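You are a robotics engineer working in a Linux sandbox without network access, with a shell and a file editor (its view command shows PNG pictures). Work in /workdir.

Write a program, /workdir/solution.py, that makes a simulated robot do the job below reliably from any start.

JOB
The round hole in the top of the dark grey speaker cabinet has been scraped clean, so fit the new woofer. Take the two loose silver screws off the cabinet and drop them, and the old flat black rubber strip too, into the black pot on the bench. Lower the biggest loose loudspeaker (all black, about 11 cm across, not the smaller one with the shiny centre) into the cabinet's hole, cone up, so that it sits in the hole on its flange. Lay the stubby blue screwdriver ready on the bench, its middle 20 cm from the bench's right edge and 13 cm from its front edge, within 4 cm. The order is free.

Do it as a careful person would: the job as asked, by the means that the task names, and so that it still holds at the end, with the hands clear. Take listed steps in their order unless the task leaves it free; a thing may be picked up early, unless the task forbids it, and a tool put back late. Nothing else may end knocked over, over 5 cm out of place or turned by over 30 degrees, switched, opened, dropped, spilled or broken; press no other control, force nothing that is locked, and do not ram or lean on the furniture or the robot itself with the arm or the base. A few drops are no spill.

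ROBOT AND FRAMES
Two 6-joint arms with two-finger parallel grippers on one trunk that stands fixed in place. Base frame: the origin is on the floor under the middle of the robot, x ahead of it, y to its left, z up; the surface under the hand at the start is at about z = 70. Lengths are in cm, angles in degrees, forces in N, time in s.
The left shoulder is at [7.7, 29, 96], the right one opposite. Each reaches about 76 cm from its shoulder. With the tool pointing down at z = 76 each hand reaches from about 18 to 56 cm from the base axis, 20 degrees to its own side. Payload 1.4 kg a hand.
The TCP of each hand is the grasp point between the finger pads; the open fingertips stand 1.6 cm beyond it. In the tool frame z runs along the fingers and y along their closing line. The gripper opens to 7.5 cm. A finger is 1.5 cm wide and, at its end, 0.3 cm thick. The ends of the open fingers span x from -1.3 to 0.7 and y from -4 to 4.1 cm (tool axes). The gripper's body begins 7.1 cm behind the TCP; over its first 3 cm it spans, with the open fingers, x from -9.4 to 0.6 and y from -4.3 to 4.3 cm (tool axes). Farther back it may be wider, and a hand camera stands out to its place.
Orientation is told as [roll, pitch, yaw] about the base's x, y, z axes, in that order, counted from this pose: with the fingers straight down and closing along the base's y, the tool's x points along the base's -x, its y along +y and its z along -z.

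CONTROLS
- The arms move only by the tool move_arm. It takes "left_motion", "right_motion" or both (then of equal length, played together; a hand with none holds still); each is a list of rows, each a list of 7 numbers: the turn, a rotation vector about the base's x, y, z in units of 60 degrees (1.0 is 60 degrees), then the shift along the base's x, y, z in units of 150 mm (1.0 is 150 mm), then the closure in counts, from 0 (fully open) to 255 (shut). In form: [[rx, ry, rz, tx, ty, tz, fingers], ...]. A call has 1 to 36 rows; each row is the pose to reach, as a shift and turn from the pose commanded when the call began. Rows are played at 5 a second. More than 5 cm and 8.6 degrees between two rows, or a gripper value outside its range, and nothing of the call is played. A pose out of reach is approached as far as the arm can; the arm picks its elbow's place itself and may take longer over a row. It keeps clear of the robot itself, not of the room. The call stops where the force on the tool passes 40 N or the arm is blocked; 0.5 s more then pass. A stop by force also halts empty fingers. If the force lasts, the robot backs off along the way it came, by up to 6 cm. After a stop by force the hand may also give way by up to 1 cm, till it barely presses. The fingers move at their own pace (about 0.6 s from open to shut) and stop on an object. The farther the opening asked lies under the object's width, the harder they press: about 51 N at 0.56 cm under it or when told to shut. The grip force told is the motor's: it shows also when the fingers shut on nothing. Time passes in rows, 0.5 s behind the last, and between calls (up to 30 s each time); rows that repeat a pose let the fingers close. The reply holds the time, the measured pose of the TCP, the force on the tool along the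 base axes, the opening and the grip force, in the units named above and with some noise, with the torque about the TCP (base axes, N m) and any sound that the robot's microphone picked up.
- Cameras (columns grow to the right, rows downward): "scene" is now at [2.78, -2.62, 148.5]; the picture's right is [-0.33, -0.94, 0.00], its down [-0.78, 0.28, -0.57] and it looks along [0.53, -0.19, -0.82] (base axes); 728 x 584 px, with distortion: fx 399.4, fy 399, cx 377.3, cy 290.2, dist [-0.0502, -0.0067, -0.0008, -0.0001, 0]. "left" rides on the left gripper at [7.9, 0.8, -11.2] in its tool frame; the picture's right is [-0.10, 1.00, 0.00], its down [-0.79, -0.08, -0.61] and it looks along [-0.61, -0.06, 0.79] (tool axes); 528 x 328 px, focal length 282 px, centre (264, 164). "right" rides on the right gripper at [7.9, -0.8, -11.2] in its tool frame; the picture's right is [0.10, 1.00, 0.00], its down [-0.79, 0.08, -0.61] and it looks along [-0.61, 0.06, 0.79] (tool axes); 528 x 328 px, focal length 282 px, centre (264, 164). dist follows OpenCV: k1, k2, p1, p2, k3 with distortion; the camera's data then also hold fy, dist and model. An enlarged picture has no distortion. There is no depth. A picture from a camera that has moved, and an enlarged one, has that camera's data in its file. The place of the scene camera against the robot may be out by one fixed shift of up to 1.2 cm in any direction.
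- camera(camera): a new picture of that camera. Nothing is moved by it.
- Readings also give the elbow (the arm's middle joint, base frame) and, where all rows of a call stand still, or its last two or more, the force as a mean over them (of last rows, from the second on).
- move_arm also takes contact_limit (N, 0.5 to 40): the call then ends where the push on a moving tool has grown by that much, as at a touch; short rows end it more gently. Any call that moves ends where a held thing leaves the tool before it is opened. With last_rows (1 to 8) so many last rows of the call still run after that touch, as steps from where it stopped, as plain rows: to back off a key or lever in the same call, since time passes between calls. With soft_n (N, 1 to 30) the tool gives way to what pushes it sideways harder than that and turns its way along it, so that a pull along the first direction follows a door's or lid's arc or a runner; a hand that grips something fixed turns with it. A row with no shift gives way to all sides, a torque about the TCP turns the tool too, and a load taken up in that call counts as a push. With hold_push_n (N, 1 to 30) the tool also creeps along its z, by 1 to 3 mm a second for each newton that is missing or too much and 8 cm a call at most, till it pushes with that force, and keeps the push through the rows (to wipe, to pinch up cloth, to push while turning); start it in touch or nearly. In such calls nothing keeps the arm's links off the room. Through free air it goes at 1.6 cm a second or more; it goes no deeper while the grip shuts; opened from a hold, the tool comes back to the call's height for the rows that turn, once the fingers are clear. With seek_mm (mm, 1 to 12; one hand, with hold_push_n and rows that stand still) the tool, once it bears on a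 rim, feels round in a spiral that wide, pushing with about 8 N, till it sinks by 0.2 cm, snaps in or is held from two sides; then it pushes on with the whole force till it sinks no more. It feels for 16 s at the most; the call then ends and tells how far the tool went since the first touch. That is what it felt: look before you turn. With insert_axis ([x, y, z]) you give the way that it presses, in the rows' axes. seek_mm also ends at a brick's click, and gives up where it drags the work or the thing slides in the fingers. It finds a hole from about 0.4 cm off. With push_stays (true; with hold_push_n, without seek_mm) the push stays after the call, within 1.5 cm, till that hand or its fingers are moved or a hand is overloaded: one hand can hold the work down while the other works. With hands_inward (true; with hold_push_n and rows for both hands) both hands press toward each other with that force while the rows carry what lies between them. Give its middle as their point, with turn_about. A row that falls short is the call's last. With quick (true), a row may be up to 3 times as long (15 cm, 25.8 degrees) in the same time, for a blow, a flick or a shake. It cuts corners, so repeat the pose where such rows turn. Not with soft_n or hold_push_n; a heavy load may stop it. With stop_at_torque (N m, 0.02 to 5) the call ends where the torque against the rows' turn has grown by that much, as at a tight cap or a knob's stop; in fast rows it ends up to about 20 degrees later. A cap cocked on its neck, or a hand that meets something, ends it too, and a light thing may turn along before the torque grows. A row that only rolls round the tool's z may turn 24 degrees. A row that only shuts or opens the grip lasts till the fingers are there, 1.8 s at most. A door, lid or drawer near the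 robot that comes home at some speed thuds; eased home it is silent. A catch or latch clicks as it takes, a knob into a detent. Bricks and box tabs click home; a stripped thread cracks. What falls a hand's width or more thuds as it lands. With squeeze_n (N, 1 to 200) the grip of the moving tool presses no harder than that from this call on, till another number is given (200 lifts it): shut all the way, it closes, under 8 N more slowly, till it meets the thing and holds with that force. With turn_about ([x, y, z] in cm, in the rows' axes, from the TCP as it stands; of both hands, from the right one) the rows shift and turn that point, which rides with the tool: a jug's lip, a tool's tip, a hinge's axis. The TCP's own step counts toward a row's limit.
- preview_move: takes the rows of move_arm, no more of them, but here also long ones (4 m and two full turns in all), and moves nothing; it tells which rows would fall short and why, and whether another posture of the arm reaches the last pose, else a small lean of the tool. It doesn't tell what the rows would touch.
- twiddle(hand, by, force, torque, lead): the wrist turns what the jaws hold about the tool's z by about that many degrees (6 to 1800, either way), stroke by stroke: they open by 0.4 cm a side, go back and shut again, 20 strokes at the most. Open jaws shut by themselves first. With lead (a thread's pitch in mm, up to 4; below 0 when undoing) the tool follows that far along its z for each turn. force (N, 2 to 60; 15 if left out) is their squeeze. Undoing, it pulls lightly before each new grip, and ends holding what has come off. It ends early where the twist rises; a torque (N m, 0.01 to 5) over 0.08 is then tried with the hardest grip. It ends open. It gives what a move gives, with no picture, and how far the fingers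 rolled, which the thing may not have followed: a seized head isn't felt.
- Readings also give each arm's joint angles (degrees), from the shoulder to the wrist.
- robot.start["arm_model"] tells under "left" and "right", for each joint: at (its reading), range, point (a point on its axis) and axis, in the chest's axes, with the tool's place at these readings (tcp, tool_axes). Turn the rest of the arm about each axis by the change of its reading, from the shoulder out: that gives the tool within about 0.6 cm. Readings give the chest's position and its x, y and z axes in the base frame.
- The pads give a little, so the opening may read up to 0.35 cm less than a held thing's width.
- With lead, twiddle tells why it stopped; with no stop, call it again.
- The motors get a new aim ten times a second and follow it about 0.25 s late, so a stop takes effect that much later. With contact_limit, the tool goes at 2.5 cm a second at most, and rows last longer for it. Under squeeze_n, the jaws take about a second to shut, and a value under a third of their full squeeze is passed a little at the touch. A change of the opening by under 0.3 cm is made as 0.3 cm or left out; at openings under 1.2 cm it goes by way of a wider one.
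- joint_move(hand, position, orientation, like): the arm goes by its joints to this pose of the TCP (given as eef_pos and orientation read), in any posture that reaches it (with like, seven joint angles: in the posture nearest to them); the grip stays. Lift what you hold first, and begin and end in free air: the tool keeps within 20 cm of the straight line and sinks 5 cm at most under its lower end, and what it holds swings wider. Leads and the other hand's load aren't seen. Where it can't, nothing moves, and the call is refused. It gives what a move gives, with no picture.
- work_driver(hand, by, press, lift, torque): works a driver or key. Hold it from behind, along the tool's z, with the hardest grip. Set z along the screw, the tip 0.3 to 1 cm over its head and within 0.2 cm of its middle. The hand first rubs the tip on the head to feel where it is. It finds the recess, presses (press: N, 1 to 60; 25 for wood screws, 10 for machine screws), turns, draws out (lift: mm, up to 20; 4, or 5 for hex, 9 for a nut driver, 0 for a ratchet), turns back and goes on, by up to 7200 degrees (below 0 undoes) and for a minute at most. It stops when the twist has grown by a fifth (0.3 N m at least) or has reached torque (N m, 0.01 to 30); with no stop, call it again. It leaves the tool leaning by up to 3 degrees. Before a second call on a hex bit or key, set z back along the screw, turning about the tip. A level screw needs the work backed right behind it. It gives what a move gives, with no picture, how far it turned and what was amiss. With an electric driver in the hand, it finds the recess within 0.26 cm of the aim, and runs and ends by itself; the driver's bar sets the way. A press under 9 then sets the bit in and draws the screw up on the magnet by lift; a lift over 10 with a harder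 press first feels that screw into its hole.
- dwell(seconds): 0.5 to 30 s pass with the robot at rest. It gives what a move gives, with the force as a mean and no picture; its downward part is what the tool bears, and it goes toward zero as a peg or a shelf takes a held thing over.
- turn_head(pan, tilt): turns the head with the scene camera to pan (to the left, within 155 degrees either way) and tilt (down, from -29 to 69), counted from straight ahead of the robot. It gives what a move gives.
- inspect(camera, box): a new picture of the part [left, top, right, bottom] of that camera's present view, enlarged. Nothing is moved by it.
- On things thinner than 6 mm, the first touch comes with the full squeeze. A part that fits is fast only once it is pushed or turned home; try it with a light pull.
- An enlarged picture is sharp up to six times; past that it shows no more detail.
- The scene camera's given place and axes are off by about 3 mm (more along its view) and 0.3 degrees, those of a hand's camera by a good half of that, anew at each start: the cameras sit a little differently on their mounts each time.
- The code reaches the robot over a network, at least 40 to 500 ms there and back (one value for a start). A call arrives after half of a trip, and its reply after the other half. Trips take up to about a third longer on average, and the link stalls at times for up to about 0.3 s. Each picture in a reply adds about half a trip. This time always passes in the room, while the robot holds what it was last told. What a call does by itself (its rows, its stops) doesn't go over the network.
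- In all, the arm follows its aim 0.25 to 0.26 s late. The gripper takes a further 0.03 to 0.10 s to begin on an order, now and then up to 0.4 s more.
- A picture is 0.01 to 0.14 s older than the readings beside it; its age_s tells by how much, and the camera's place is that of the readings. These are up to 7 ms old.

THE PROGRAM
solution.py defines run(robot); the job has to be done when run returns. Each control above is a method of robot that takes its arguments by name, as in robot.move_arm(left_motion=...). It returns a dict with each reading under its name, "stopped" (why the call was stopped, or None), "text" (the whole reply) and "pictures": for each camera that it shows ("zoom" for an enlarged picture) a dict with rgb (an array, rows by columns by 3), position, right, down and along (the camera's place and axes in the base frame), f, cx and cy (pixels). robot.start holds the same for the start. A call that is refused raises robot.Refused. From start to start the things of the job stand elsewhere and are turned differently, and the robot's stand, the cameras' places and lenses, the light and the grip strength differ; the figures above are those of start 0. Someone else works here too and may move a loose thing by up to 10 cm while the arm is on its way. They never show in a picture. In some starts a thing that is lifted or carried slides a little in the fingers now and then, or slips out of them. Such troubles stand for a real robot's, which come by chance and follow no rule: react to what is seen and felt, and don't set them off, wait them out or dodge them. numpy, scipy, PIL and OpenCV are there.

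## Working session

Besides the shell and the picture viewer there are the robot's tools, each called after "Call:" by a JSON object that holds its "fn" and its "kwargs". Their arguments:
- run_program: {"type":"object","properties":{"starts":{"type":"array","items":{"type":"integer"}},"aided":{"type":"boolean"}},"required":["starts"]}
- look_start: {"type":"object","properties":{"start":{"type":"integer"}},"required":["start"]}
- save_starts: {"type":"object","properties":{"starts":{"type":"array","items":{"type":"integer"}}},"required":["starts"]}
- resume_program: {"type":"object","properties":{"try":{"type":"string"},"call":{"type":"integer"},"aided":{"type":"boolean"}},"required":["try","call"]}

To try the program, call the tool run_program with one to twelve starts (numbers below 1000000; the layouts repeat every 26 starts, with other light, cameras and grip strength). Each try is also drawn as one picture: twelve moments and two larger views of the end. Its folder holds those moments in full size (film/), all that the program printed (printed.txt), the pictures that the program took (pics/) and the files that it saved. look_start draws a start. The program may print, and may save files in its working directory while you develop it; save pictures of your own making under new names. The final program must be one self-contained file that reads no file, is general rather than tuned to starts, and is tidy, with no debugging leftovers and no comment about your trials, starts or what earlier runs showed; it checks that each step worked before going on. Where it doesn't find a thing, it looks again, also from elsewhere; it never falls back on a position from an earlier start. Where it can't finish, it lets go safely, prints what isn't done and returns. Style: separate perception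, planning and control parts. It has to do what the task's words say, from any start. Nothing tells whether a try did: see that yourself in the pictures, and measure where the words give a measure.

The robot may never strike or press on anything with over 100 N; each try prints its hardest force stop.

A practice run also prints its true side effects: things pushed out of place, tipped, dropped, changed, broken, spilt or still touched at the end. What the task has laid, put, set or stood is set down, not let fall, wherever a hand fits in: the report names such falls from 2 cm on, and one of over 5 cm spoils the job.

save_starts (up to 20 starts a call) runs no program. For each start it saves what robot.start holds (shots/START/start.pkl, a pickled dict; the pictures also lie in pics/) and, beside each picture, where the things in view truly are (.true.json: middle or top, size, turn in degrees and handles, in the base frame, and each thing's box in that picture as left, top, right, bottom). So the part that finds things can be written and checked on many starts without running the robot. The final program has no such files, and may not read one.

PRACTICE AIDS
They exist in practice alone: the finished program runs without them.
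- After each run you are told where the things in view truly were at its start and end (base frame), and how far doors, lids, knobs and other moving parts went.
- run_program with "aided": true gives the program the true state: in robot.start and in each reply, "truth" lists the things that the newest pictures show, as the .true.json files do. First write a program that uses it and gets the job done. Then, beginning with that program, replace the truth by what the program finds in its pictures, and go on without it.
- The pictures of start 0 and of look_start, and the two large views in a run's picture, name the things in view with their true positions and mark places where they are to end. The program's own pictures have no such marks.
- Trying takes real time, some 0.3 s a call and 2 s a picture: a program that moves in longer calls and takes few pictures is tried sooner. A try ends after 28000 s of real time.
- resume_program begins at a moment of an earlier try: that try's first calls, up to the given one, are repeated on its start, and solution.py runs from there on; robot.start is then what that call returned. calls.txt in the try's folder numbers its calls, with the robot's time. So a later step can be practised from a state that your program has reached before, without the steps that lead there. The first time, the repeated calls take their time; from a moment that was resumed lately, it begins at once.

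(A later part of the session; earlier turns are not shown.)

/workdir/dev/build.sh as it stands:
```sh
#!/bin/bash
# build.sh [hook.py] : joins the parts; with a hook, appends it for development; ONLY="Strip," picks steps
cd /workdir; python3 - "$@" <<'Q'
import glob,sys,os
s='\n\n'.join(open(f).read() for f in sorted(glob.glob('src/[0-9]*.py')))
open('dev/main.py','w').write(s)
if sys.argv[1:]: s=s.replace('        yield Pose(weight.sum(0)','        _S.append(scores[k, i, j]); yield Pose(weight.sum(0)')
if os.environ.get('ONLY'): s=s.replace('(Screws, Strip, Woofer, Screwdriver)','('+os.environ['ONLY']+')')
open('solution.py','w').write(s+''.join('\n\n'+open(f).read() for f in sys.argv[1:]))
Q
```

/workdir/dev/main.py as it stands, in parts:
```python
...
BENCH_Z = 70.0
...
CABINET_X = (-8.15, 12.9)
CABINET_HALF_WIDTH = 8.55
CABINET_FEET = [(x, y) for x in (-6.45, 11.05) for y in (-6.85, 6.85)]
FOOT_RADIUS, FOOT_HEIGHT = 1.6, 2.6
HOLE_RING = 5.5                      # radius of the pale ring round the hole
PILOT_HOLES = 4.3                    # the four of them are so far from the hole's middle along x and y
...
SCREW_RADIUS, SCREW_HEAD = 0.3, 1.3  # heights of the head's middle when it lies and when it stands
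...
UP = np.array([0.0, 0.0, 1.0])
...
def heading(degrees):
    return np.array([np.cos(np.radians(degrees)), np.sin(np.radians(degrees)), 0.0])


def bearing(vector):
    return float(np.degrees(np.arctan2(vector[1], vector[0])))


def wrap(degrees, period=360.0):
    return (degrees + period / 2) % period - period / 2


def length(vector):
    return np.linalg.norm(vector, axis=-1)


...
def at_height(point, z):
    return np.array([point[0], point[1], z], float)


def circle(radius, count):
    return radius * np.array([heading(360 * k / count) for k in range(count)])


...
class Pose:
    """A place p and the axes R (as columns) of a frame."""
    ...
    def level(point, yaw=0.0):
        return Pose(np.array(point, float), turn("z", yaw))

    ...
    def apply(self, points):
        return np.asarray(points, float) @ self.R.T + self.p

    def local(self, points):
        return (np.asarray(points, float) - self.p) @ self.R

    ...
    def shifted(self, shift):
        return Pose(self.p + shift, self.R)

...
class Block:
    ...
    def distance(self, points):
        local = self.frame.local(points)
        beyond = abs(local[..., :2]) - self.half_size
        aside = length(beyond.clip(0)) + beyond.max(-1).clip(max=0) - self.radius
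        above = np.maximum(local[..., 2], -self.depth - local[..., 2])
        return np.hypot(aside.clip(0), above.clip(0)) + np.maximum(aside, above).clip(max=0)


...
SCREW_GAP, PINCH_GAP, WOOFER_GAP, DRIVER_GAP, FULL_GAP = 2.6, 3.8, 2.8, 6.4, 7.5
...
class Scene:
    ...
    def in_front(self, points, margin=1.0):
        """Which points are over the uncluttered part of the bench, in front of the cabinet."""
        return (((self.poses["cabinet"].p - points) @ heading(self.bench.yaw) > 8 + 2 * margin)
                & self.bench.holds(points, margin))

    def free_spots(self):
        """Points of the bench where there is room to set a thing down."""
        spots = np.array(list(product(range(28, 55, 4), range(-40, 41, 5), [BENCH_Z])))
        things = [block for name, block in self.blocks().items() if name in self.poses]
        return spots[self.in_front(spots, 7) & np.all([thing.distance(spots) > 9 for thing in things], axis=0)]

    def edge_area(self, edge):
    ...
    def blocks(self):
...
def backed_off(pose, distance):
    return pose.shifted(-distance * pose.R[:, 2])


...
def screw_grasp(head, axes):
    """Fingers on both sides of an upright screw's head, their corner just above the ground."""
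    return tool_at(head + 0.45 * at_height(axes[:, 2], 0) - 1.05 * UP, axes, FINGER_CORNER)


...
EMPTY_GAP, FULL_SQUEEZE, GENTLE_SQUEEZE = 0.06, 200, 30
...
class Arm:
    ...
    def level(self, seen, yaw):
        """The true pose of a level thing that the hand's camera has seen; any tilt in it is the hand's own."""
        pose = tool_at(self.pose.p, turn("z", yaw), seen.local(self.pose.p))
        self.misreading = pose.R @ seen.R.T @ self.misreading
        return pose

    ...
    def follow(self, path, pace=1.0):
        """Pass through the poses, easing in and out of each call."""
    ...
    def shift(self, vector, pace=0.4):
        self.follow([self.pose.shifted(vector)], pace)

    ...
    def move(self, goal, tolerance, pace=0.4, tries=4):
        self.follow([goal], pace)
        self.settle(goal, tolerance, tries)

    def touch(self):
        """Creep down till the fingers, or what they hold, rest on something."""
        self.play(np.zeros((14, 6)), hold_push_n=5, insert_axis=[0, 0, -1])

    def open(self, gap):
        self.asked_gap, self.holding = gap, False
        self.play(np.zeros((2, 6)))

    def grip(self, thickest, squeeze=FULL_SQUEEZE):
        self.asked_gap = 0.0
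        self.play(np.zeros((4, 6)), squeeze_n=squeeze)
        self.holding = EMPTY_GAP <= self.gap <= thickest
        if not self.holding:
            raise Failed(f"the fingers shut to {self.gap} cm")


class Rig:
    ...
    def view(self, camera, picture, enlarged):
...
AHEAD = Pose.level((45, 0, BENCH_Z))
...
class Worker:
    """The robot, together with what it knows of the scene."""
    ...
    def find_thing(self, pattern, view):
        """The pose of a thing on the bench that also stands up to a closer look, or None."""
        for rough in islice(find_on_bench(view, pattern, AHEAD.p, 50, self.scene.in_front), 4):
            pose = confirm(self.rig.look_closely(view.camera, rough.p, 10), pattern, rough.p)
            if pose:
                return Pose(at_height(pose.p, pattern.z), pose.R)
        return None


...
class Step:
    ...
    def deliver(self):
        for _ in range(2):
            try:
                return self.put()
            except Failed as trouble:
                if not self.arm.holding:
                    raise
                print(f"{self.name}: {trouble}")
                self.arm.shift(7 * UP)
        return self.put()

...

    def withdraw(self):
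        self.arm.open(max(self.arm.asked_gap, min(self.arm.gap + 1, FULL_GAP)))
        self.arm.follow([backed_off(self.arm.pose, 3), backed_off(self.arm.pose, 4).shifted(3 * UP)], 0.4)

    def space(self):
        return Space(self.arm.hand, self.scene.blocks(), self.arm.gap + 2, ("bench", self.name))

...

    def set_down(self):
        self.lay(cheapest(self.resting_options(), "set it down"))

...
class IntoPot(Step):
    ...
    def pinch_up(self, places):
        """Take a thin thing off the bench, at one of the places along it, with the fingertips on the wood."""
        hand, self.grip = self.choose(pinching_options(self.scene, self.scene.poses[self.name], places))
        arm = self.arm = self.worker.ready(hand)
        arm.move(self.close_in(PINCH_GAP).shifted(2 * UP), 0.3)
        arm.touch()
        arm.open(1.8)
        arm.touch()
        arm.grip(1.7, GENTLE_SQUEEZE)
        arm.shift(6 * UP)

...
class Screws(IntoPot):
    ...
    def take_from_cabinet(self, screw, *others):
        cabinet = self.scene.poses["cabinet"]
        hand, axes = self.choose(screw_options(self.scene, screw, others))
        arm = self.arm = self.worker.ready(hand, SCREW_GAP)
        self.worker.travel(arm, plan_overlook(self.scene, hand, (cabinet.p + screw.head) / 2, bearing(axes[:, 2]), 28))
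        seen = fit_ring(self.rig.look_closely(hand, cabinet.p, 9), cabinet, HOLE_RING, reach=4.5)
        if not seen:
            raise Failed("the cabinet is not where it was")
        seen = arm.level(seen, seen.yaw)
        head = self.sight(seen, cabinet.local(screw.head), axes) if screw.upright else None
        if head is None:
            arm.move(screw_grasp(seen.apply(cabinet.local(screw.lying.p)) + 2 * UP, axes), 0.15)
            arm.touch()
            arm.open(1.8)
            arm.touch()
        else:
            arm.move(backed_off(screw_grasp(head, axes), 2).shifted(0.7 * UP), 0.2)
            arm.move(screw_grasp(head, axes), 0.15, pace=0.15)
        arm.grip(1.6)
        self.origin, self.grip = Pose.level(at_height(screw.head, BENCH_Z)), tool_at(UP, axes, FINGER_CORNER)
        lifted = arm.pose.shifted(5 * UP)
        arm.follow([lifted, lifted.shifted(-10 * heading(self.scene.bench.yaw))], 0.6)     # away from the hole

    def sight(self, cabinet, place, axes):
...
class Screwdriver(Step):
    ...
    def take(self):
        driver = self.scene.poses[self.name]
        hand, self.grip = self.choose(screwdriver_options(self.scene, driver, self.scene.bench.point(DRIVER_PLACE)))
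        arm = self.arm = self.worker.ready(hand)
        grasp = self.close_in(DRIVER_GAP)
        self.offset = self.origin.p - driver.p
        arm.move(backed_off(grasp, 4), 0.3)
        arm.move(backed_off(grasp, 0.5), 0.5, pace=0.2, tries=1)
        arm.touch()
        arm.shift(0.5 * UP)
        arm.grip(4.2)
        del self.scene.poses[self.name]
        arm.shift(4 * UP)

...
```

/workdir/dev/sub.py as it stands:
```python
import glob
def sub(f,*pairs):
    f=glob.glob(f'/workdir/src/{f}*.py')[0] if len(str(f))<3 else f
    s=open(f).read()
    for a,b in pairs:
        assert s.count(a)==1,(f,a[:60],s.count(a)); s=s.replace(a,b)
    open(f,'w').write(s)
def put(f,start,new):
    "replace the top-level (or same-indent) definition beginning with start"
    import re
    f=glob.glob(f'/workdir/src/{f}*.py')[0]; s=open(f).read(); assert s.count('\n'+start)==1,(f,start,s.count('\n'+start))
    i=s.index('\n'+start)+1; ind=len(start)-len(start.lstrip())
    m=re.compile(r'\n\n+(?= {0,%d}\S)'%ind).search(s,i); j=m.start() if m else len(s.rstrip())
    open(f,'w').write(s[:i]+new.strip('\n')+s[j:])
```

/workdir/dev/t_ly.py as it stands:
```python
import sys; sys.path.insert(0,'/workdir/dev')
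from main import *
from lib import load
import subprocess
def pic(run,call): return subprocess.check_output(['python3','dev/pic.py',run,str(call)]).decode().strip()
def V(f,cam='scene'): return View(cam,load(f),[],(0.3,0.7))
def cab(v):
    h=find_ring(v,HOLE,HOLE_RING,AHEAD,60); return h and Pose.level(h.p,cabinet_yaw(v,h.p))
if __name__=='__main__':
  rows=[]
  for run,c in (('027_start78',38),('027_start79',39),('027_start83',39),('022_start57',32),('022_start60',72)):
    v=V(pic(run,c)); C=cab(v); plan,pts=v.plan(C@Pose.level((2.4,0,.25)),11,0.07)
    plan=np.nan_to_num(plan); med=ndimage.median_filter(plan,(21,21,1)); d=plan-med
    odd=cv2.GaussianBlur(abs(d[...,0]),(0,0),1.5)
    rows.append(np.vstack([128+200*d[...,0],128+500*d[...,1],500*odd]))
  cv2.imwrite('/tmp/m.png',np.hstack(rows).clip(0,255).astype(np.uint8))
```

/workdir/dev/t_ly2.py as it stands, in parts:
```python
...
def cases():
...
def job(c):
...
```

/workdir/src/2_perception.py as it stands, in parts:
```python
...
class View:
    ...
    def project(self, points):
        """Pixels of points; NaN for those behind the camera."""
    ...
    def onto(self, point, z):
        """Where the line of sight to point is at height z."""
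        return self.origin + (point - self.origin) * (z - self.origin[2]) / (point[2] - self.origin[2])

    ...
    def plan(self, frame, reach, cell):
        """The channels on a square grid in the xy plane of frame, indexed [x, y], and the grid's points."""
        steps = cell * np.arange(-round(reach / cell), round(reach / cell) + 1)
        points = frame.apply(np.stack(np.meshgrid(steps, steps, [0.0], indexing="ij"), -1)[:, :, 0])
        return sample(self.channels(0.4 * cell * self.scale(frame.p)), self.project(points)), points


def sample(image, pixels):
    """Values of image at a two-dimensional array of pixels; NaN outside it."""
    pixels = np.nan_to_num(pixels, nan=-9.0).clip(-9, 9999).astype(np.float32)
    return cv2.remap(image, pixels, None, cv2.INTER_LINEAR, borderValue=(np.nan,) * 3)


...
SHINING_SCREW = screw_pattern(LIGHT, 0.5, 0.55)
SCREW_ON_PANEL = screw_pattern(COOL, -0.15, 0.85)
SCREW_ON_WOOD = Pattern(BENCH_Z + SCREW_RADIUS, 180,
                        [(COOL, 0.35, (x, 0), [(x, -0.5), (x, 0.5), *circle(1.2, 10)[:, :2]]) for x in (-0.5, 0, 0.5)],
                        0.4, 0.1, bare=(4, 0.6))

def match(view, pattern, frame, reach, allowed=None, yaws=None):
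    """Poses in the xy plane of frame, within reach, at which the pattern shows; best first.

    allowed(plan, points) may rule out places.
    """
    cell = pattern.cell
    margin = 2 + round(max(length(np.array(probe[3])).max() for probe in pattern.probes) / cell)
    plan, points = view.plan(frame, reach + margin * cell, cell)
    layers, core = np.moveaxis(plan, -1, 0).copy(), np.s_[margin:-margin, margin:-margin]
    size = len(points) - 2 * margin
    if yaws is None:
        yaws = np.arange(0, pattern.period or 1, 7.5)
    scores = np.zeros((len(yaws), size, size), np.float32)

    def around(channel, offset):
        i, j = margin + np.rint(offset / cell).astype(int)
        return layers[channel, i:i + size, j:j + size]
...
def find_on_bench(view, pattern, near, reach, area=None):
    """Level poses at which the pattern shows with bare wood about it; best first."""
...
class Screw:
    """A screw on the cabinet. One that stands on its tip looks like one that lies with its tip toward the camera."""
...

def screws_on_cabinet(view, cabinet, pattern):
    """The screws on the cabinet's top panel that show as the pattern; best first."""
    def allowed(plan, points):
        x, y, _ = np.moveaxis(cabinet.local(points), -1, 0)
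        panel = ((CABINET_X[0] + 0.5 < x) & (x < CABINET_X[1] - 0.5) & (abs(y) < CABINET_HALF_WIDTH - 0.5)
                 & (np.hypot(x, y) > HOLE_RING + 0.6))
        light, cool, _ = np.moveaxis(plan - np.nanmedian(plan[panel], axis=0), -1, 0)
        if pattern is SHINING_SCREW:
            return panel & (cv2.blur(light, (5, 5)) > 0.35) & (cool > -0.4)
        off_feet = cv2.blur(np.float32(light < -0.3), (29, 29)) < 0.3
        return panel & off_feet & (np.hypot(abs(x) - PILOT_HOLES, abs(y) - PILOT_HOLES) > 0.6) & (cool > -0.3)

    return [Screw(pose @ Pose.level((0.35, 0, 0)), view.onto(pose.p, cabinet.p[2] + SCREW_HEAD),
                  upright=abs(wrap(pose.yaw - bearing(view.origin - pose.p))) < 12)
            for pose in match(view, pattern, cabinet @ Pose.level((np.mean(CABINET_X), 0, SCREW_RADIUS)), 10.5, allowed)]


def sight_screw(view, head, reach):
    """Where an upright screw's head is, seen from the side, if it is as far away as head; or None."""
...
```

```bash
cd /workdir && grep -v "fit_ring (scene\|find_ring\|WOOFER\|STRIP\|DRIVER\|find_edge\|fit_woofer\|camera\|inspect\|plan_over\|plan look" runs/029_start79/log.txt | sed 's/  */ /g; s/\[ /[/g; s/ \]/]/g; s/ F \[[^]]*\]//; s/hold_push_n insert_axis/T/' | cut -c1-130 | head -120
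```

```text
## Worker.Screws.done
 [1] l 32r [-22.24 49.77 15.46] -> [14.88 51.69 103.89] az69/22 gap 7.47 
 bench_yaw (scene [43.16 26.4 78.5]) -> -0.05
 TRUE old screw [64.3, -1.2, 87.1] -120.0 80
 screws_on_cabinet (scene <[59.11 -8.15 86.81] y36 t0.0> SHINING_SCREW) -> (S<[64.85 -0.97 87.11] y141 t0.0>)
 screws_on_cabinet (scene <[59.11 -8.15 86.81] y36 t0.0> SCREW_ON_PANEL) -> (S<[64.73 -0.86 87.11] y138 t0.0>)
## Worker.Screws.take
 plan reach it (13.01 (left az-8/53))
 [9] l 2r [0. 0. 0.] -> [14.8 51.71 103.87] az70/22 gap 2.58 
 [10] l 36r [35.99 -55.21 -6.22] -> [50.7 -3.51 98.21] az-8/40 gap 2.58 
 fit_ring (left <[59.11 -8.15 86.81] y36 t0.0> 5.50) -> <[58.87 -8.09 87.3] y36 t0.9>
 [13] l 20r [13.21 2.91 -8.52] -> [63.8 -0.87 89.95] az-8/53 gap 2.58 
 [14] l 3r [0.11 0.21 0.3] -> [63.94 -0.61 89.94] az-8/53 gap 2.58 
 [15] l 14r [0. 0. 0.] -> [64.74 -1.11 88.13] az-8/56 gap 2.58 T
 [16] l 2r [0. 0. 0.] -> [64.78 -1.1 88.16] az-9/56 gap 1.79 
 [17] l 14r [0. 0. 0.] -> [65.6 -1.58 88.] az-9/59 gap 1.79 T
 [18] l 4r [0. 0. 0.] -> [65.7 -1.29 88.01] az-8/59 gap 0.0 squeeze_n
 !! Worker.Screws.take the fingers shut to 0.0 cm
## Worker.Step.let_go
 [19] l 2r [0. 0. 0.] -> [65.77 -1.38 88.01] az-9/59 gap 1.01 
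 [20] l 10r [-3.5 0.22 5.95] -> [60.71 -0.12 88.55] az-7/53 gap 1.01 
## Worker.Screws.done
 [21] l 23r [-6.39 43.11 13.06] -> [54.28 42.74 101.96] az27/46 gap 1.01 
 [22] l 23r [-39.66 8.72 1.93] -> [14.59 51.73 104.49] az66/21 gap 1.01 
 TRUE old screw [60.0, -0.5, 87.1] -95.0 80
 screws_on_cabinet (scene <[59.1 -8.1 86.82] y36 t0.0> SHINING_SCREW) -> (S<[60.62 -0.2 87.12] y151 t0.0>)
 screws_on_cabinet (scene <[59.1 -8.1 86.82] y36 t0.0> SCREW_ON_PANEL) -> (S<[60.48 -0.11 87.12] y153 t0.0>)
## Worker.Screws.take
 plan reach it (8.84 (left az-29/44))
 [30] l 2r [0. 0. 0.] -> [14.56 51.65 104.47] az66/21 gap 2.6 
 [31] l 36r [36.56 -51.23 -6.01] -> [50.92 0.51 98.64] az-30/34 gap 2.6 
 fit_ring (left <[59.1 -8.1 86.82] y36 t0.0> 5.50) -> <[58.9 -7.8 86.76] y36 t1.1>
 [33] l 17r [9.43 0.18 -9.41] -> [60.21 0.5 89.29] az-29/43 gap 2.6 
 [34] l 3r [-0.06 -0.23 0.66] -> [60.4 0.27 89.56] az-29/44 gap 2.6 
 [35] l 3r [-0.16 0.08 0.11] -> [60.35 0.29 89.5] az-29/44 gap 2.6 
 [36] l 3r [-0.14 0.02 0.15] -> [60.02 0.37 88.93] az-29/43 gap 2.6 
 [37] l 3r [0.17 0.13 0.55] -> [60.09 0.49 89.34] az-29/44 gap 2.6 
 [38] l 14r [0. 0. 0.] -> [61.01 0.04 88.25] az-29/47 gap 2.6 T
 [39] l 2r [0. 0. 0.] -> [61.06 -0.03 88.21] az-29/48 gap 1.81 
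 [40] l 14r [0. 0. 0.] -> [61.87 -0.48 88.07] az-29/51 gap 1.81 T
 [41] l 4r [0. 0. 0.] -> [61.75 -0.66 88.02] az-30/51 gap 0.0 squeeze_n
 !! Worker.Screws.take the fingers shut to 0.0 cm
## Worker.Step.let_go
 [42] l 2r [0. 0. 0.] -> [61.8 -0.64 88.04] az-29/51 gap 1.01 
 [43] l 10r [-2.68 1.57 5.65] -> [57.47 1.84 88.92] az-29/44 gap 1.01 
## Worker.Screws.done
 [44] l 36r [-42.76 49.9 14.79] -> [14.99 52.22 104.81] az70/22 gap 1.01 
 TRUE old screw [58.9, 0.6, 87.1] 118.0 80
 screws_on_cabinet (scene <[59.1 -8.04 86.8] y36 t0.0> SHINING_SCREW) -> ()
 screws_on_cabinet (scene <[59.1 -8.04 86.8] y36 t0.0> SCREW_ON_PANEL) -> ()
 find_on_bench SCREW_ON_WOOD -> 4 (<[38.52 4.16 70.3] y79 t0.0> <[32.66 22.06 70.3] y90 t0.0> <[34.05 26.67 70.3] y90 t0.0>) [0.59
 find_on_bench SCREW_ON_WOOD -> 1 (<[38.35 3.95 70.3] y81 t0.0>) [0.95]
 confirm (scene SCREW_ON_WOOD [38.52 4.16 70.3]) -> <[38.35 3.95 70.3] y81 t0.0>
## Worker.Screws.take
 plan reach it (6.17 (left <[-0.28 0. 1.58] y-0 t170.0>))
 [59] l 2r [0. 0. 0.] -> [14.95 52.09 104.76] az71/22 gap 7.47 
 [60] l 21r [24.77 -12.79 -9.59] -> [39.38 39.13 95.23] az46/8 gap 7.47 
 [61] l 21r [-1.23 -34.64 -16.25] -> [38.22 4.7 79.14] az84/11 gap 7.47 
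 TRUE subwoofer cabinet [60.7, -7.2, 80.8] -54.0 0
 find_on_bench SCREW_ON_WOOD -> 1 (<[38.03 4.31 70.3] y103 t0.0>) [0.95]
 [63] l 2r [0. 0. 0.] -> [38.29 4.63 79.11] az84/11 gap 3.76 
 [64] l 15r [-0.14 -0.5 -5.67] -> [38.38 3.65 73.91] az100/10 gap 3.76 
 [65] l 3r [-0.05 0.13 0.35] -> [38.36 3.63 73.89] az100/10 gap 3.76 
 [66] l 3r [-0.19 0.29 -0.01] -> [38.42 3.53 73.68] az98/9 gap 3.76 
 [67] l 3r [-0.22 0.37 0.13] -> [38.19 3.71 73.62] az100/9 gap 3.76 
 [68] l 3r [0.02 0.22 0.25] -> [37.92 4.01 73.86] az103/10 gap 3.76 
 [69] l 14r [0. 0. 0.] -> [37.81 4.06 72.3] az103/10 gap 3.76 T
 [70] l 2r [0. 0. 0.] -> [37.87 4.02 72.29] az102/10 gap 1.77 
 [71] l 14r [0. 0. 0.] -> [37.93 3.97 72.23] az103/10 gap 1.77 T
 [72] l 4r [0. 0. 0.] -> [38.19 3.96 72.18] az99/11 gap 0.55 squeeze_n
 [73] l 9r [-0.07 0.06 6.11] -> [37.5 5.31 75.58] az108/13 gap 0.55 
## Worker.IntoPot.put
 plan reach the pot (1.85 az-6/30)
 [74] l 21r [1.77 21.54 11.11] -> [39.43 26.67 87.14] az-6/30 gap 0.55 
 TRUE old screw [40.2, 26.4, 86.6] -149.0 119
 fit_ring (left <[43.17 26.4 78.5] y-0 t0.0> 5.10) -> <[42.65 26.48 78.09] y0 t2.8>
 [76] l 8r [2.98 -0.39 -4.77] -> [42.19 26.36 82.58] az-6/30 gap 0.55 
 TRUE old screw [43.0, 26.3, 82.0] -146.0 116
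 fit_ring (left <[43.08 26.39 78.26] y0 t0.0> 5.10) -> <[42.93 26.05 78.28] y0 t0.7>
 [78] l 8r [-0.34 -0.22 -5.08] -> [42.35 26.07 77.88] az-5/30 gap 0.55 
 [79] l 2r [0. 0. 0.] -> [42.32 26.05 77.83] az-5/30 gap 2.05 
 [80] l 12r [0.31 -0.03 9.95] -> [42.14 26.03 86.82] az-5/30 gap 2.05 
## Worker.Screws.done
 [81] l 23r [-27.16 25.9 17.36] -> [15.28 51.92 104.63] az68/23 gap 2.05 
 TRUE old screw [43.6, 28.9, 70.6] -11.0 80
 TRUE old screw [59.2, 0.8, 87.1] 118.0 80
 screws_on_cabinet (scene <[59.22 -7.81 86.84] y36 t0.0> SHINING_SCREW) -> ()
 screws_on_cabinet (scene <[59.22 -7.81 86.84] y36 t0.0> SCREW_ON_PANEL) -> ()
 find_on_bench SCREW_ON_WOOD -> 4 (<[32.79 22.55 70.3] y90 t0.0> <[33.2 23.92 70.3] y90 t0.0> <[38.59 -23.05 70.3] y131 t0.0>) [0.
 find_on_bench SCREW_ON_WOOD -> 0 () []
 confirm (scene SCREW_ON_WOOD [32.79 22.55 70.3]) -> None
 find_on_bench SCREW_ON_WOOD -> 0 () []
 confirm (scene SCREW_ON_WOOD [33.2 23.92 70.3]) -> None
 find_on_bench SCREW_ON_WOOD -> 2 (<[38.99 -23.41 70.3] y142 t0.0> <[38.19 -22.55 70.3] y150 t0.0>) [0.94 0.82]
 confirm (scene SCREW_ON_WOOD [38.59 -23.05 70.3]) -> <[38.99 -23.41 70.3] y142 t0.0>
## Worker.Screws.take
 plan reach it (16.18 (right <[0. -0. 1.6] y-0 t180.0>))
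 [98] r 2r [0. 0. 0.] -> [14.86 -51.9 104.09] az-68/23 gap 7.5 
 [99] r 24r [21.87 30.14 -24.91] -> [36.85 -21.99 79.44] az168/0 gap 7.5 
 TRUE subwoofer cabinet [60.9, -7.0, 80.8] -55.0 0
 find_on_bench SCREW_ON_WOOD -> 2 (<[37.96 -23.42 70.3] y142 t0.0> <[37.11 -22.53 70.3] y150 t0.0>) [0.93 0.85]
 [101] r 2r [0. 0. 0.] -> [36.9 -21.94 79.44] az160/0 gap 3.8 
 [102] r 9r [1.25 -1.73 -5.58] -> [37.86 -23.48 73.87] az-165/0 gap 3.8 
 [103] r 14r [0. 0. 0.] -> [38.08 -23.5 71.61] az-173/0 gap 3.78 T
 [104] r 2r [0. 0. 0.] -> [38.34 -23.42 71.57] az41/1 gap 1.81 
 [105] r 14r [0. 0. 0.] -> [38.35 -23.43 71.55] az74/1 gap 1.79 T
 [106] r 4r [0. 0. 0.] -> [38.42 -23.34 71.56] az74/1 gap 0.55 squeeze_n
 [107] r 9r [0.34 0.04 6.65] -> [38.01 -23.48 76.14] az-154/0 gap 0.53 
## Worker.IntoPot.put
 plan reach the pot (3.03 az57/50)
 [108] r 26r [-4.49 21.82 43.59] -> [34.4 -1.77 119.45] az51/50 gap 0.55 
 [109] r 26r [6.15 23.19 -34.5] -> [40.2 21.19 86.37] az58/49 gap 0.55 
 TRUE stubby screwdriver [38.8, 19.1, 83.1] 57.0 53
 TRUE low black pot [42.9, 26.1, 74.3] -30.0 0
 fit_ring (right <[43.16 26.4 78.5] y-0 t0.0> 5.10) -> <[42.94 26.23 78.75] y-0 t1.8>
 [111] r 9r [1.92 3.67 -3.87] -> [42.3 25.1 83.33] az57/51 gap 0.55 
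 [112] r 3r [-0.04 -0.1 -0.5] -> [42.39 25.25 83.21] az57/51 gap 0.55 
 TRUE old screw [44.8, 30.6, 70.6] -12.0 80
 TRUE stubby screwdriver [40.9, 23.1, 80.0] 56.0 50
 TRUE low black pot [44.0, 27.9, 74.3] -30.0 0
```

```bash
cd /workdir && cat > /tmp/a.py <<'Q'
import sys; sys.path.insert(0,'/workdir/dev')
from t_ly2 import *
ims=[]
for c in cases():
    if c[0].startswith('029'):
        print(job(c)); v=V(c[2]); plan,pts=v.plan(Pose.level(c[3],c[4])@Pose.level((5,6,.3)),4,.03)
        ims.append(np.vstack([sample(v.rgb,v.project(pts))[...,::-1]*1.3,np.dstack([100+400*plan[...,1]]*3)]))
cv2.imwrite('/tmp/m.png',np.hstack(ims).clip(0,255).astype(np.uint8))
Q
python3 /tmp/a.py
```

```text
Traceback (most recent call last):
  File "/tmp/a.py", line 6, in <module>
    print(job(c)); v=V(c[2]); plan,pts=v.plan(Pose.level(c[3],c[4])@Pose.level((5,6,.3)),4,.03)
          ~~~^^^
  File "/workdir/dev/t_ly2.py", line 29, in job
    old=screws_on_cabinet(v,C)
TypeError: screws_on_cabinet() missing 1 required positional argument: 'pattern'
```

View /tmp/m.png

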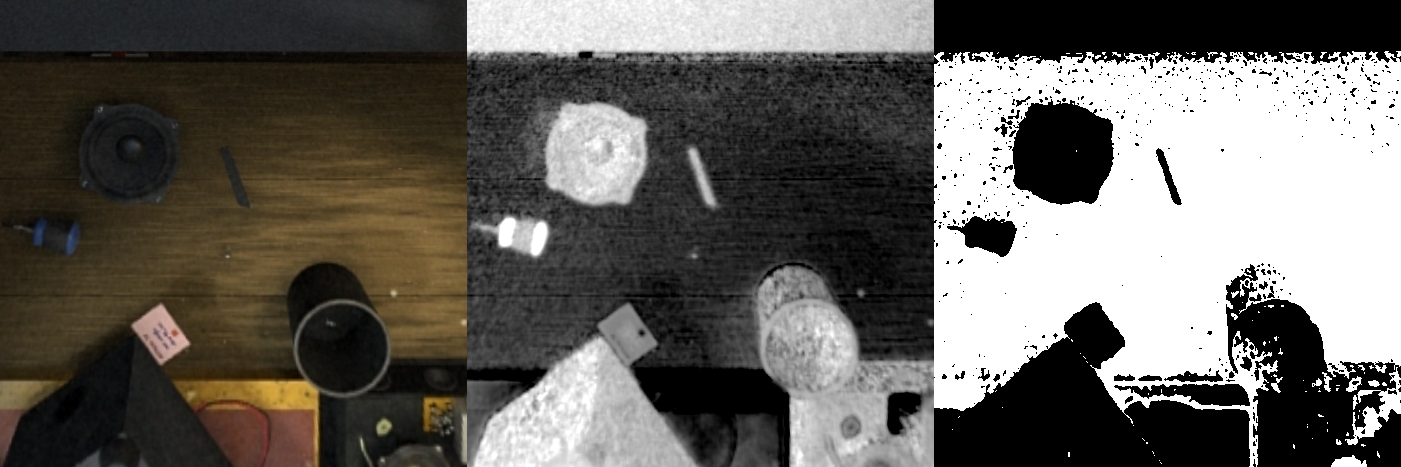

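```bash
cd /workdir && sed -i 's/old=screws_on_cabinet(v,C)/old=screws_on_cabinet(v,C,SHINING_SCREW)/; s/if .screws_on_cabinet. in l:/if "screws_on_cabinet" in l and "PANEL" not in l:/' dev/t_ly2.py && python3 /tmp/a.py
```

```text
029_start79 8 pale 1 [0] | 0.95@8.9,2.3/-42 0.71@1.4,5.9/119 0.70@-4.2,6.5/-12 0.66@8.6,3.5/143
029_start79 29 pale 1 [0] | 0.96@6.0,5.3/-27 0.81@5.4,6.4/152 0.73@1.4,5.9/121 0.67@8.4,5.1/1
029_start79 51 pale 0 [] | 0.75@3.9,4.8/116 0.73@1.4,5.9/121 0.72@-4.2,6.4/-16 0.59@12.0,4.5/-176
029_start79 88 pale 0 [] | 0.68@1.5,5.9/121 0.68@-4.0,6.4/-15 0.60@-2.4,5.7/154 0.60@8.4,5.0/-2
029_start79 126 pale 0 [] | 0.72@-4.0,6.3/-18 0.69@1.5,5.9/121 0.61@-2.4,5.7/154 0.59@8.3,5.0/-4
```

View /tmp/m.png

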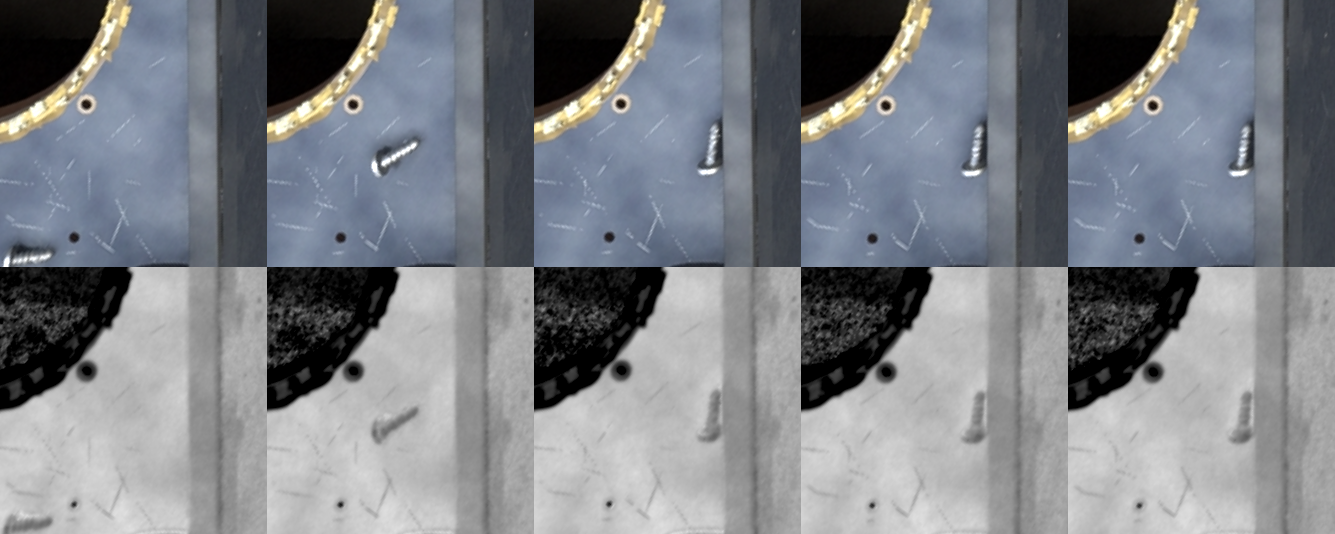

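```bash
cd /workdir && python3 - <<'Q'
import sys; sys.path.insert(0,'dev')
from sub import *
sub('2',('def match(view, pattern, frame, reach, allowed=None, yaws=None):','def match(view, pattern, frame, reach, allowed=None, ground=None, yaws=None):'),
('''    allowed(plan, points) may rule out places.
''','''    allowed(plan, points) may rule out places. ground(points) may mark the even
    surface that the thing is on; all else is then painted over in its colour.
'''),
('''    layers, core =''','''    if ground:
        plan[~ground(points)] = np.nanmedian(plan[ground(points)], axis=0)
    layers, core ='''),('circle(1.2, 10)','circle(1.2, 16)'))
put('2','def screws_on_cabinet','''
def screws_on_cabinet(view, cabinet, pattern):
    """The screws on the cabinet's top panel that show as the pattern; best first."""
    def bare_panel(points):
        x, y, _ = np.moveaxis(cabinet.local(points), -1, 0)
        return ((CABINET_X[0] + 1 < x) & (x < CABINET_X[1] - 1) & (abs(y) < CABINET_HALF_WIDTH - 1)
                & (np.hypot(x, y) > HOLE_RING + 0.5) & (np.hypot(abs(x) - PILOT_HOLES, abs(y) - PILOT_HOLES) > 0.45))

    def allowed(plan, points):
        light, cool, _ = np.moveaxis(plan - np.nanmedian(plan, axis=(0, 1)), -1, 0)
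        pale, off_feet = cv2.blur(light, (5, 5)) > 0.35, cv2.blur(np.float32(light < -0.3), (29, 29)) < 0.3
        return bare_panel(points) & (cool > -0.35) & (pale if pattern is SHINING_SCREW else off_feet)

    middle = cabinet @ Pose.level((np.mean(CABINET_X), 0, SCREW_RADIUS))
    return [Screw(pose @ Pose.level((0.35, 0, 0)), view.onto(pose.p, cabinet.p[2] + SCREW_HEAD),
                  upright=abs(wrap(pose.yaw - bearing(view.origin - pose.p))) < 12)
            for pose in match(view, pattern, middle, 10.5, allowed, bare_panel)]
''')
sub('3',('''    def free_spots(self):
        """Points of the bench where there is room to set a thing down."""
        spots = np.array(list(product(range(28, 55, 4), range(-40, 41, 5), [BENCH_Z])))
        things = [block for name, block in self.blocks().items() if name in self.poses]
        return spots[self.in_front(spots, 7) & np.all([thing.distance(spots) > 9 for thing in things], axis=0)]
''','''    def bare(self, points, margin=1.0):
        """Which points are over that part of the bench, and clear of the larger things on it."""
        things = [block for name, block in self.blocks().items() if name in self.poses]
        return self.in_front(points, margin) & np.all([thing.distance(points) > 1.3 * margin for thing in things], 0)

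    def free_spots(self):
        """Points of the bench where there is room to set a thing down."""
        spots = np.array(list(product(range(28, 55, 4), range(-40, 41, 5), [BENCH_Z])))
        return spots[self.bare(spots, 7)]
'''))
sub('5',('''        for rough in islice(find_on_bench(view, pattern, AHEAD.p, 50, self.scene.in_front), 4):''','''        area = self.scene.bare if pattern is SCREW_ON_WOOD else self.scene.in_front
        for rough in islice(find_on_bench(view, pattern, AHEAD.p, 50, area), 4):'''))
sub('4',('''    def touch(self):''','''    def lift(self, height):
        """Rise by height, also where the aim lay far below what the hand rested on."""
        self.move(self.pose.shifted(height * UP), 0.25 * height, tries=2)

    def touch(self):'''))
sub('6',('''            arm.move(screw_grasp(seen.apply(cabinet.local(screw.lying.p)) + 2 * UP, axes), 0.15)
            arm.touch()
            arm.open(1.8)
            arm.touch()
''','''            slide = at_height(axes[:, 2], 0)    # leaning fingers slide on by this much as they touch
            arm.move(screw_grasp(seen.apply(cabinet.local(screw.lying.p)) + 2 * UP - slide, axes), 0.15)
            arm.touch()
'''),
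('''        lifted = arm.pose.shifted(5 * UP)
        arm.follow([lifted, lifted.shifted(-10 * heading(self.scene.bench.yaw))], 0.6)     # away from the hole
''','''        arm.lift(5)
        arm.shift(-10 * heading(self.scene.bench.yaw), 0.6)     # away from the hole
'''),
('''        arm.grip(1.7, GENTLE_SQUEEZE)
        arm.shift(6 * UP)''','''        arm.grip(1.7, GENTLE_SQUEEZE)
        arm.lift(6)'''),
('arm.shift(4 * UP)','arm.lift(3.5)'),('self.arm.shift(7 * UP)\n        return','self.arm.lift(7)\n        return'),
('''        self.arm.follow([backed_off(self.arm.pose, 3), backed_off(self.arm.pose, 4).shifted(3 * UP)], 0.4)
''','''        self.arm.lift(5)
'''),
('''    def set_down(self):
        """Stand the woofer''','''    def withdraw(self):
        self.arm.open(max(self.arm.asked_gap, 1.3))
        self.arm.follow([backed_off(self.arm.pose, 3), backed_off(self.arm.pose, 4).shifted(3 * UP)], 0.4)

    def set_down(self):
        """Stand the woofer'''))
sub('6',('self.arm.open(max(self.arm.asked_gap, 1.3))','self.arm.loosen()'),('self.arm.open(max(self.arm.asked_gap, min(self.arm.gap + 1, FULL_GAP)))','self.arm.loosen()'))
sub('4',('''    def grip(self''','''    def loosen(self):
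        self.open(max(self.asked_gap, min(self.gap + 1, FULL_GAP)))

    def grip(self'''))
Q
ONLY="Screws," bash dev/build.sh dev/hook.py; cat > /tmp/a.py <<'Q'
import sys; sys.path.insert(0,'/workdir/dev')
from t_ly2 import *
S=[]
def m3(*a,**k):
    for s,p in match2(*a,**k): S.append(s); yield p
main.match=m3
def job(c):
    v=V(c[2]); C=Pose.level(c[3],c[4]); out=[]
    for n,pat in (('S',SHINING_SCREW),('P',replace(SCREW_ON_PANEL,least_score=.6))):
        S.clear(); r=screws_on_cabinet(v,C,pat); out+=[((n,*np.rint(C.local(q.lying.p)[:2]).astype(int).tolist(),bool(q.upright)),float(s)) for q,s in zip(r,S)]
    return out
A={}
for r in Pool(8).map(job,list(cases())):
    for k,s in r: A.setdefault(k,[]).append(s)
for k,v in sorted(A.items(),key=lambda kv:(kv[0][0],-max(kv[1]))): print(k,len(v),'%.2f %.2f'%(min(v),max(v)),end=' | ')
Q
python3 /tmp/a.py
```

```text
('P', 7, 6, True) 18 0.95 0.99 | ('P', 2, 7, True) 17 0.94 0.98 | ('P', -5, 7, False) 76 0.73 0.98 | ('P', -5, -4, False) 84 0.61 0.97 | ('P', 3, 7, True) 19 0.91 0.97 | ('P', 6, 6, False) 2 0.81 0.96 | ('P', 6, 7, False) 3 0.93 0.96 | ('P', -4, 7, False) 12 0.68 0.96 | ('P', 9, 3, False) 4 0.67 0.95 | ('P', 8, 4, False) 4 0.61 0.94 | ('P', 9, 4, True) 1 0.94 0.94 | ('P', 3, 6, False) 8 0.62 0.93 | ('P', 8, 5, False) 11 0.61 0.92 | ('P', 5, 5, False) 7 0.89 0.91 | ('P', -6, 1, False) 68 0.69 0.90 | ('P', -5, 3, False) 72 0.63 0.88 | ('P', -4, 5, False) 46 0.61 0.86 | ('P', 2, 7, False) 36 0.60 0.86 | ('P', 9, 4, False) 1 0.84 0.84 | ('P', -3, 5, False) 45 0.67 0.83 | ('P', 3, -7, False) 65 0.62 0.81 | ('P', -6, 0, False) 48 0.64 0.80 | ('P', -7, 7, False) 56 0.60 0.79 | ('P', -6, 2, False) 22 0.69 0.79 | ('P', -6, -1, False) 50 0.61 0.79 | ('P', -3, 6, False) 11 0.69 0.78 | ('P', -2, 6, False) 80 0.61 0.78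 | ('P', 12, 7, False) 70 0.60 0.78 | ('P', 5, 7, False) 2 0.77 0.77 | ('P', 5, -7, False) 23 0.60 0.77 | ('P', 8, -7, False) 28 0.61 0.76 | ('P', -5, 4, False) 22 0.69 0.76 | ('P', 4, -7, False) 28 0.60 0.75 | ('P', -1, 6, False) 62 0.60 0.75 | ('P', 7, -7, False) 22 0.61 0.75 | ('P', 6, -7, False) 11 0.61 0.75 | ('P', -4, -7, False) 34 0.60 0.75 | ('P', 2, 6, False) 77 0.60 0.75 | ('P', 2, -7, False) 22 0.62 0.74 | ('P', -5, 7, True) 2 0.71 0.74 | ('P', -1, -7, False) 27 0.60 0.74 | ('P', 12, -2, False) 39 0.60 0.74 | ('P', 9, -7, False) 3 0.60 0.73 | ('P', -3, -7, False) 18 0.62 0.73 | ('P', 1, -7, False) 45 0.60 0.72 | ('P', 7, 6, False) 16 0.60 0.72 | ('P', 0, -7, False) 35 0.60 0.72 | ('P', 0, 6, False) 31 0.60 0.71 | ('P', 12, -7, False) 10 0.60 0.71 | ('P', 12, -1, False) 40 0.60 0.70 | ('P', -4, 7, True) 1 0.70 0.70 | ('P', -2, -7, False) 14 0.61 0.70 | ('P', 12, 0, False) 21 0.60 0.69 | ('P', 12, 4, False) 12 0.61 0.69 | ('P', 12, 1, False) 36 0.61 0.68 | ('P', 1, 6, False) 2 0.63 0.68 | ('P', -4, 6, False) 7 0.60 0.68 | ('P', 12, -3, False) 8 0.60 0.68 | ('P', 4, 5, False) 9 0.61 0.67 | ('P', 12, -5, False) 2 0.61 0.67 | ('P', 12, 5, False) 7 0.61 0.66 | ('P', -5, -3, False) 10 0.60 0.66 | ('P', 8, 5, True) 3 0.61 0.66 | ('P', -7, -5, False) 4 0.62 0.65 | ('P', -6, 5, False) 1 0.64 0.64 | ('P', -4, -7, True) 4 0.60 0.64 | ('P', 12, 3, False) 3 0.62 0.63 | ('P', -6, -2, False) 2 0.62 0.62 | ('P', 12, 2, False) 1 0.62 0.62 | ('P', 3, 5, False) 1 0.62 0.62 | ('P', 12, -4, False) 1 0.61 0.61 | ('P', 9, -4, False) 1 0.61 0.61 | ('P', -6, -3, False) 1 0.60 0.60 | ('P', 3, 5, True) 2 0.60 0.60 | ('S', 7, 6, True) 18 0.93 0.99 | ('S', 2, 7, True) 36 0.89 0.98 | ('S', 9, 4, True) 1 0.98 0.98 | ('S', 6, 5, False) 1 0.86 0.86 | ('S', 8, 4, False) 1 0.85 0.85 | 
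```

```bash
cd /workdir && python3 - <<'Q'
import sys; sys.path.insert(0,'dev')
from sub import *
put('2','def screws_on_cabinet','''
def screws_on_cabinet(view, cabinet, pattern):
    """The screws on the cabinet's top panel that show as the pattern; best first."""
    middle = cabinet @ Pose.level((np.mean(CABINET_X), 0, SCREW_RADIUS))
    feet = [view.onto(cabinet.apply((*foot, z)), middle.p[2]) for foot in CABINET_FEET for z in (0, 1, FOOT_HEIGHT)]

    def bare_panel(points):
        x, y, _ = np.moveaxis(cabinet.local(points), -1, 0)
        return ((CABINET_X[0] + 1 < x) & (x < CABINET_X[1] - 1) & (abs(y) < CABINET_HALF_WIDTH - 1)
                & (np.hypot(x, y) > HOLE_RING + 0.5) & (np.hypot(abs(x) - PILOT_HOLES, abs(y) - PILOT_HOLES) > 0.45)
                & np.all([length(points - foot) > FOOT_RADIUS + 0.1 for foot in feet], axis=0))

    def silvery(plan, _):
        light, cool, _ = np.moveaxis(plan - np.nanmedian(plan, axis=(0, 1)), -1, 0)
        if pattern is SHINING_SCREW:
            return (cv2.blur(light, (5, 5)) > 0.35) & (cool > -0.35)
        return (cv2.blur(abs(light), (7, 7)) > 0.2) & (ndimage.minimum_filter(cool, 5) > -0.35)

    return [Screw(pose @ Pose.level((0.35, 0, 0)), view.onto(pose.p, cabinet.p[2] + SCREW_HEAD),
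                  upright=abs(wrap(pose.yaw - bearing(view.origin - pose.p))) < 12)
            for pose in match(view, pattern, middle, 10.5, silvery, bare_panel)]
''')
Q
ONLY="Screws," bash dev/build.sh dev/hook.py; python3 /tmp/a.py
```

```text
('P', 7, 6, True) 18 0.95 0.99 | ('P', 11, -5, False) 64 0.64 0.98 | ('P', 2, 7, True) 17 0.94 0.98 | ('P', 3, 7, True) 19 0.91 0.97 | ('P', 12, -5, False) 52 0.84 0.97 | ('P', -5, -5, False) 53 0.72 0.96 | ('P', 6, 6, False) 1 0.96 0.96 | ('P', 6, 7, False) 3 0.93 0.96 | ('P', -6, -5, False) 80 0.60 0.96 | ('P', 9, 3, False) 4 0.67 0.95 | ('P', 8, 4, False) 2 0.93 0.94 | ('P', 9, 4, True) 1 0.94 0.94 | ('P', -5, -6, False) 25 0.70 0.94 | ('P', 10, -5, False) 90 0.61 0.94 | ('P', 3, 6, False) 6 0.92 0.93 | ('P', 8, 5, False) 1 0.92 0.92 | ('P', 5, 5, False) 7 0.89 0.91 | ('P', -5, -5, True) 1 0.90 0.90 | ('P', 9, -5, False) 6 0.60 0.89 | ('P', 2, 7, False) 37 0.60 0.87 | ('P', 9, 4, False) 1 0.84 0.84 | ('P', -5, -6, True) 15 0.64 0.83 | ('P', 9, -7, False) 73 0.62 0.82 | ('P', 8, -7, False) 14 0.66 0.81 | ('P', 3, -7, False) 68 0.60 0.81 | ('P', -4, -7, False) 43 0.60 0.80 | ('P', -4, -6, False) 15 0.62 0.80 | ('P', -7, -5, False) 18 0.63 0.80 | ('P', 5, -7, False) 24 0.65 0.78 | ('P', 4, -7, False) 20 0.60 0.77 | ('P', 5, 6, False) 1 0.77 0.77 | ('P', 7, -7, False) 23 0.62 0.77 | ('P', 6, -7, False) 8 0.62 0.76 | ('P', 12, -2, False) 41 0.61 0.75 | ('P', -1, -7, False) 26 0.60 0.74 | ('P', 2, -7, False) 31 0.61 0.74 | ('P', -3, -7, False) 14 0.60 0.73 | ('P', -6, 0, False) 12 0.60 0.73 | ('P', 12, 0, False) 26 0.61 0.73 | ('P', 9, -6, False) 14 0.61 0.73 | ('P', 12, -1, False) 45 0.61 0.73 | ('P', 1, -7, False) 34 0.61 0.72 | ('P', 7, 6, False) 16 0.60 0.72 | ('P', 0, -7, False) 36 0.60 0.72 | ('P', 12, 1, False) 51 0.60 0.71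 | ('P', -4, -6, True) 3 0.61 0.71 | ('P', 12, 4, False) 55 0.60 0.71 | ('P', 5, 7, False) 2 0.70 0.71 | ('P', -2, -7, False) 27 0.60 0.70 | ('P', -4, -7, True) 8 0.61 0.70 | ('P', 12, -3, False) 9 0.60 0.70 | ('P', 9, 7, False) 8 0.60 0.68 | ('P', -6, -1, False) 4 0.61 0.66 | ('P', 7, -8, False) 32 0.61 0.66 | ('P', 8, -8, False) 8 0.62 0.65 | ('P', 4, -8, False) 9 0.61 0.65 | ('P', 6, -8, False) 16 0.60 0.65 | ('P', 5, -8, False) 20 0.60 0.64 | ('P', 12, 3, False) 1 0.64 0.64 | ('P', 9, 6, False) 5 0.60 0.64 | ('P', 1, -8, False) 2 0.60 0.64 | ('P', 12, 2, False) 1 0.63 0.63 | ('P', 2, -8, False) 3 0.60 0.63 | ('S', 7, 6, True) 18 0.93 0.99 | ('S', 2, 7, True) 36 0.89 0.98 | ('S', 9, 4, True) 1 0.98 0.98 | ('S', 9, 4, False) 1 0.85 0.85 | 
```

```bash
cd /workdir && python3 - <<'Q'
import sys; sys.path.insert(0,'dev')
from sub import *
sub('2',('''        if pattern is SHINING_SCREW:
            return (cv2.blur(light, (5, 5)) > 0.35) & (cool > -0.35)
        return (cv2.blur(abs(light), (7, 7)) > 0.2) & (ndimage.minimum_filter(cool, 5) > -0.35)
''','''        pale = cv2.blur(light, (5, 5)) > 0.35
        glinting = (cv2.blur(abs(light), (7, 7)) > 0.2) & (ndimage.maximum_filter(light, 13) > 0.3)
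        return (pale if pattern is SHINING_SCREW else glinting) & (ndimage.minimum_filter(cool, 5) > -0.4)
'''))
Q
ONLY="Screws," bash dev/build.sh dev/hook.py; python3 /tmp/a.py
```

```text
('P', 7, 6, True) 18 0.95 0.99 | ('P', 2, 7, True) 17 0.94 0.98 | ('P', 3, 7, True) 19 0.91 0.97 | ('P', 6, 6, False) 1 0.96 0.96 | ('P', 6, 7, False) 3 0.93 0.96 | ('P', 9, 3, False) 4 0.67 0.95 | ('P', 8, 4, False) 2 0.93 0.94 | ('P', 9, 4, True) 1 0.94 0.94 | ('P', 3, 6, False) 6 0.92 0.93 | ('P', 8, 5, False) 1 0.92 0.92 | ('P', 5, 5, False) 7 0.89 0.91 | ('P', 2, 7, False) 37 0.60 0.87 | ('P', 9, 4, False) 1 0.84 0.84 | ('P', 5, 6, False) 1 0.77 0.77 | ('P', -6, 0, False) 12 0.60 0.73 | ('P', 7, 6, False) 15 0.62 0.72 | ('P', 5, 7, False) 2 0.70 0.71 | ('P', -6, -1, False) 4 0.61 0.66 | ('S', 7, 6, True) 18 0.93 0.99 | ('S', 2, 7, True) 36 0.89 0.98 | ('S', 9, 4, True) 1 0.98 0.98 | ('S', 9, 4, False) 1 0.85 0.85 | 
```

```bash
cd /workdir && sed -i 's/screw_pattern(COOL, -0.15, 0.85)/screw_pattern(COOL, -0.15, 0.8)/' src/2_perception.py && ONLY="Screws," bash dev/build.sh dev/hook.py; cat > dev/sl.sh <<'Q'
#!/bin/bash
# sl.sh run pattern nth lines : short log
awk -v p="$2" -v n="${3:-1}" '$0~p{c++} c>=n' /workdir/runs/$1/log.txt | grep -v "fit_ring (scene\|find_ring\|find_on_bench\|confirm\|find_edge\|\] camera\|\] inspect\|turn_head\|plan_over\|plan look\|bench_yaw" | sed 's/  */ /g; s/\[ /[/g; s/ \]/]/g; s/hold_push_n insert_axis/T/; s/Worker.//' | cut -c1-${5:-130} | head -${4:-30}
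Q
```

```text
(no output)
```

Call:
{"fn": "resume_program", "kwargs": {"try": "027_start79", "call": 71, "aided": true}}

```text
start 79: the program ran to its end; ended at 262 s after 71 calls; force stops 0; side effects: none; picture: runs/030_start79/film.png
truly, at the start (base frame, cm): black rubber strip middle [33.1, 24.3, 70.1], turned -108.0 degrees; new four-inch woofer middle [22.8, -3.0, 72.4], turned 20.0 degrees; stubby screwdriver middle [35.6, -20.9, 71.6], turned -45.0 degrees; repair bench top top [51.5, 34.8, 70.0], turned -90.0 degrees; low black pot middle [42.9, 26.1, 74.3], turned -29.0 degrees; pink repair ticket middle [49.0, -3.8, 70.1], its own corners [[50.1, -0.2, 70.0], [45.3, -3.7, 70.0], [47.9, -7.4, 70.0], [52.7, -3.9, 70.0]], 100% lying open; subwoofer cabinet middle [60.7, -7.3, 80.8], turned -54.0 degrees; amplifier board middle [55.6, 29.7, 76.6], turned -90.0 degrees
truly, at the end (base frame, cm): black rubber strip middle [33.1, 24.3, 70.1], turned -108.0 degrees; old screw middle [41.8, 25.7, 70.6], turned -159.0 degrees; new four-inch woofer middle [22.8, -3.0, 72.4], turned 20.0 degrees; round woofer hole top [58.8, -8.7, 82.3], turned -54.0 degrees; stubby screwdriver middle [35.6, -20.9, 71.6], turned -45.0 degrees; repair bench top top [51.5, 34.8, 70.0], turned -90.0 degrees
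truly, parts that move: radio volume knob turns from 0 (shut) to 270 (open) degrees: 0 at the start, 0 to 0 on the way, 0 at the end; radio tuning knob turns from 0 (shut) to 270 (open) degrees: 0 at the start, 0 to 0 on the way, 0 at the end; radio tone knob turns from 0 (shut) to 270 (open) degrees: 0 at the start, 0 to 0 on the way, 0 at the end
```

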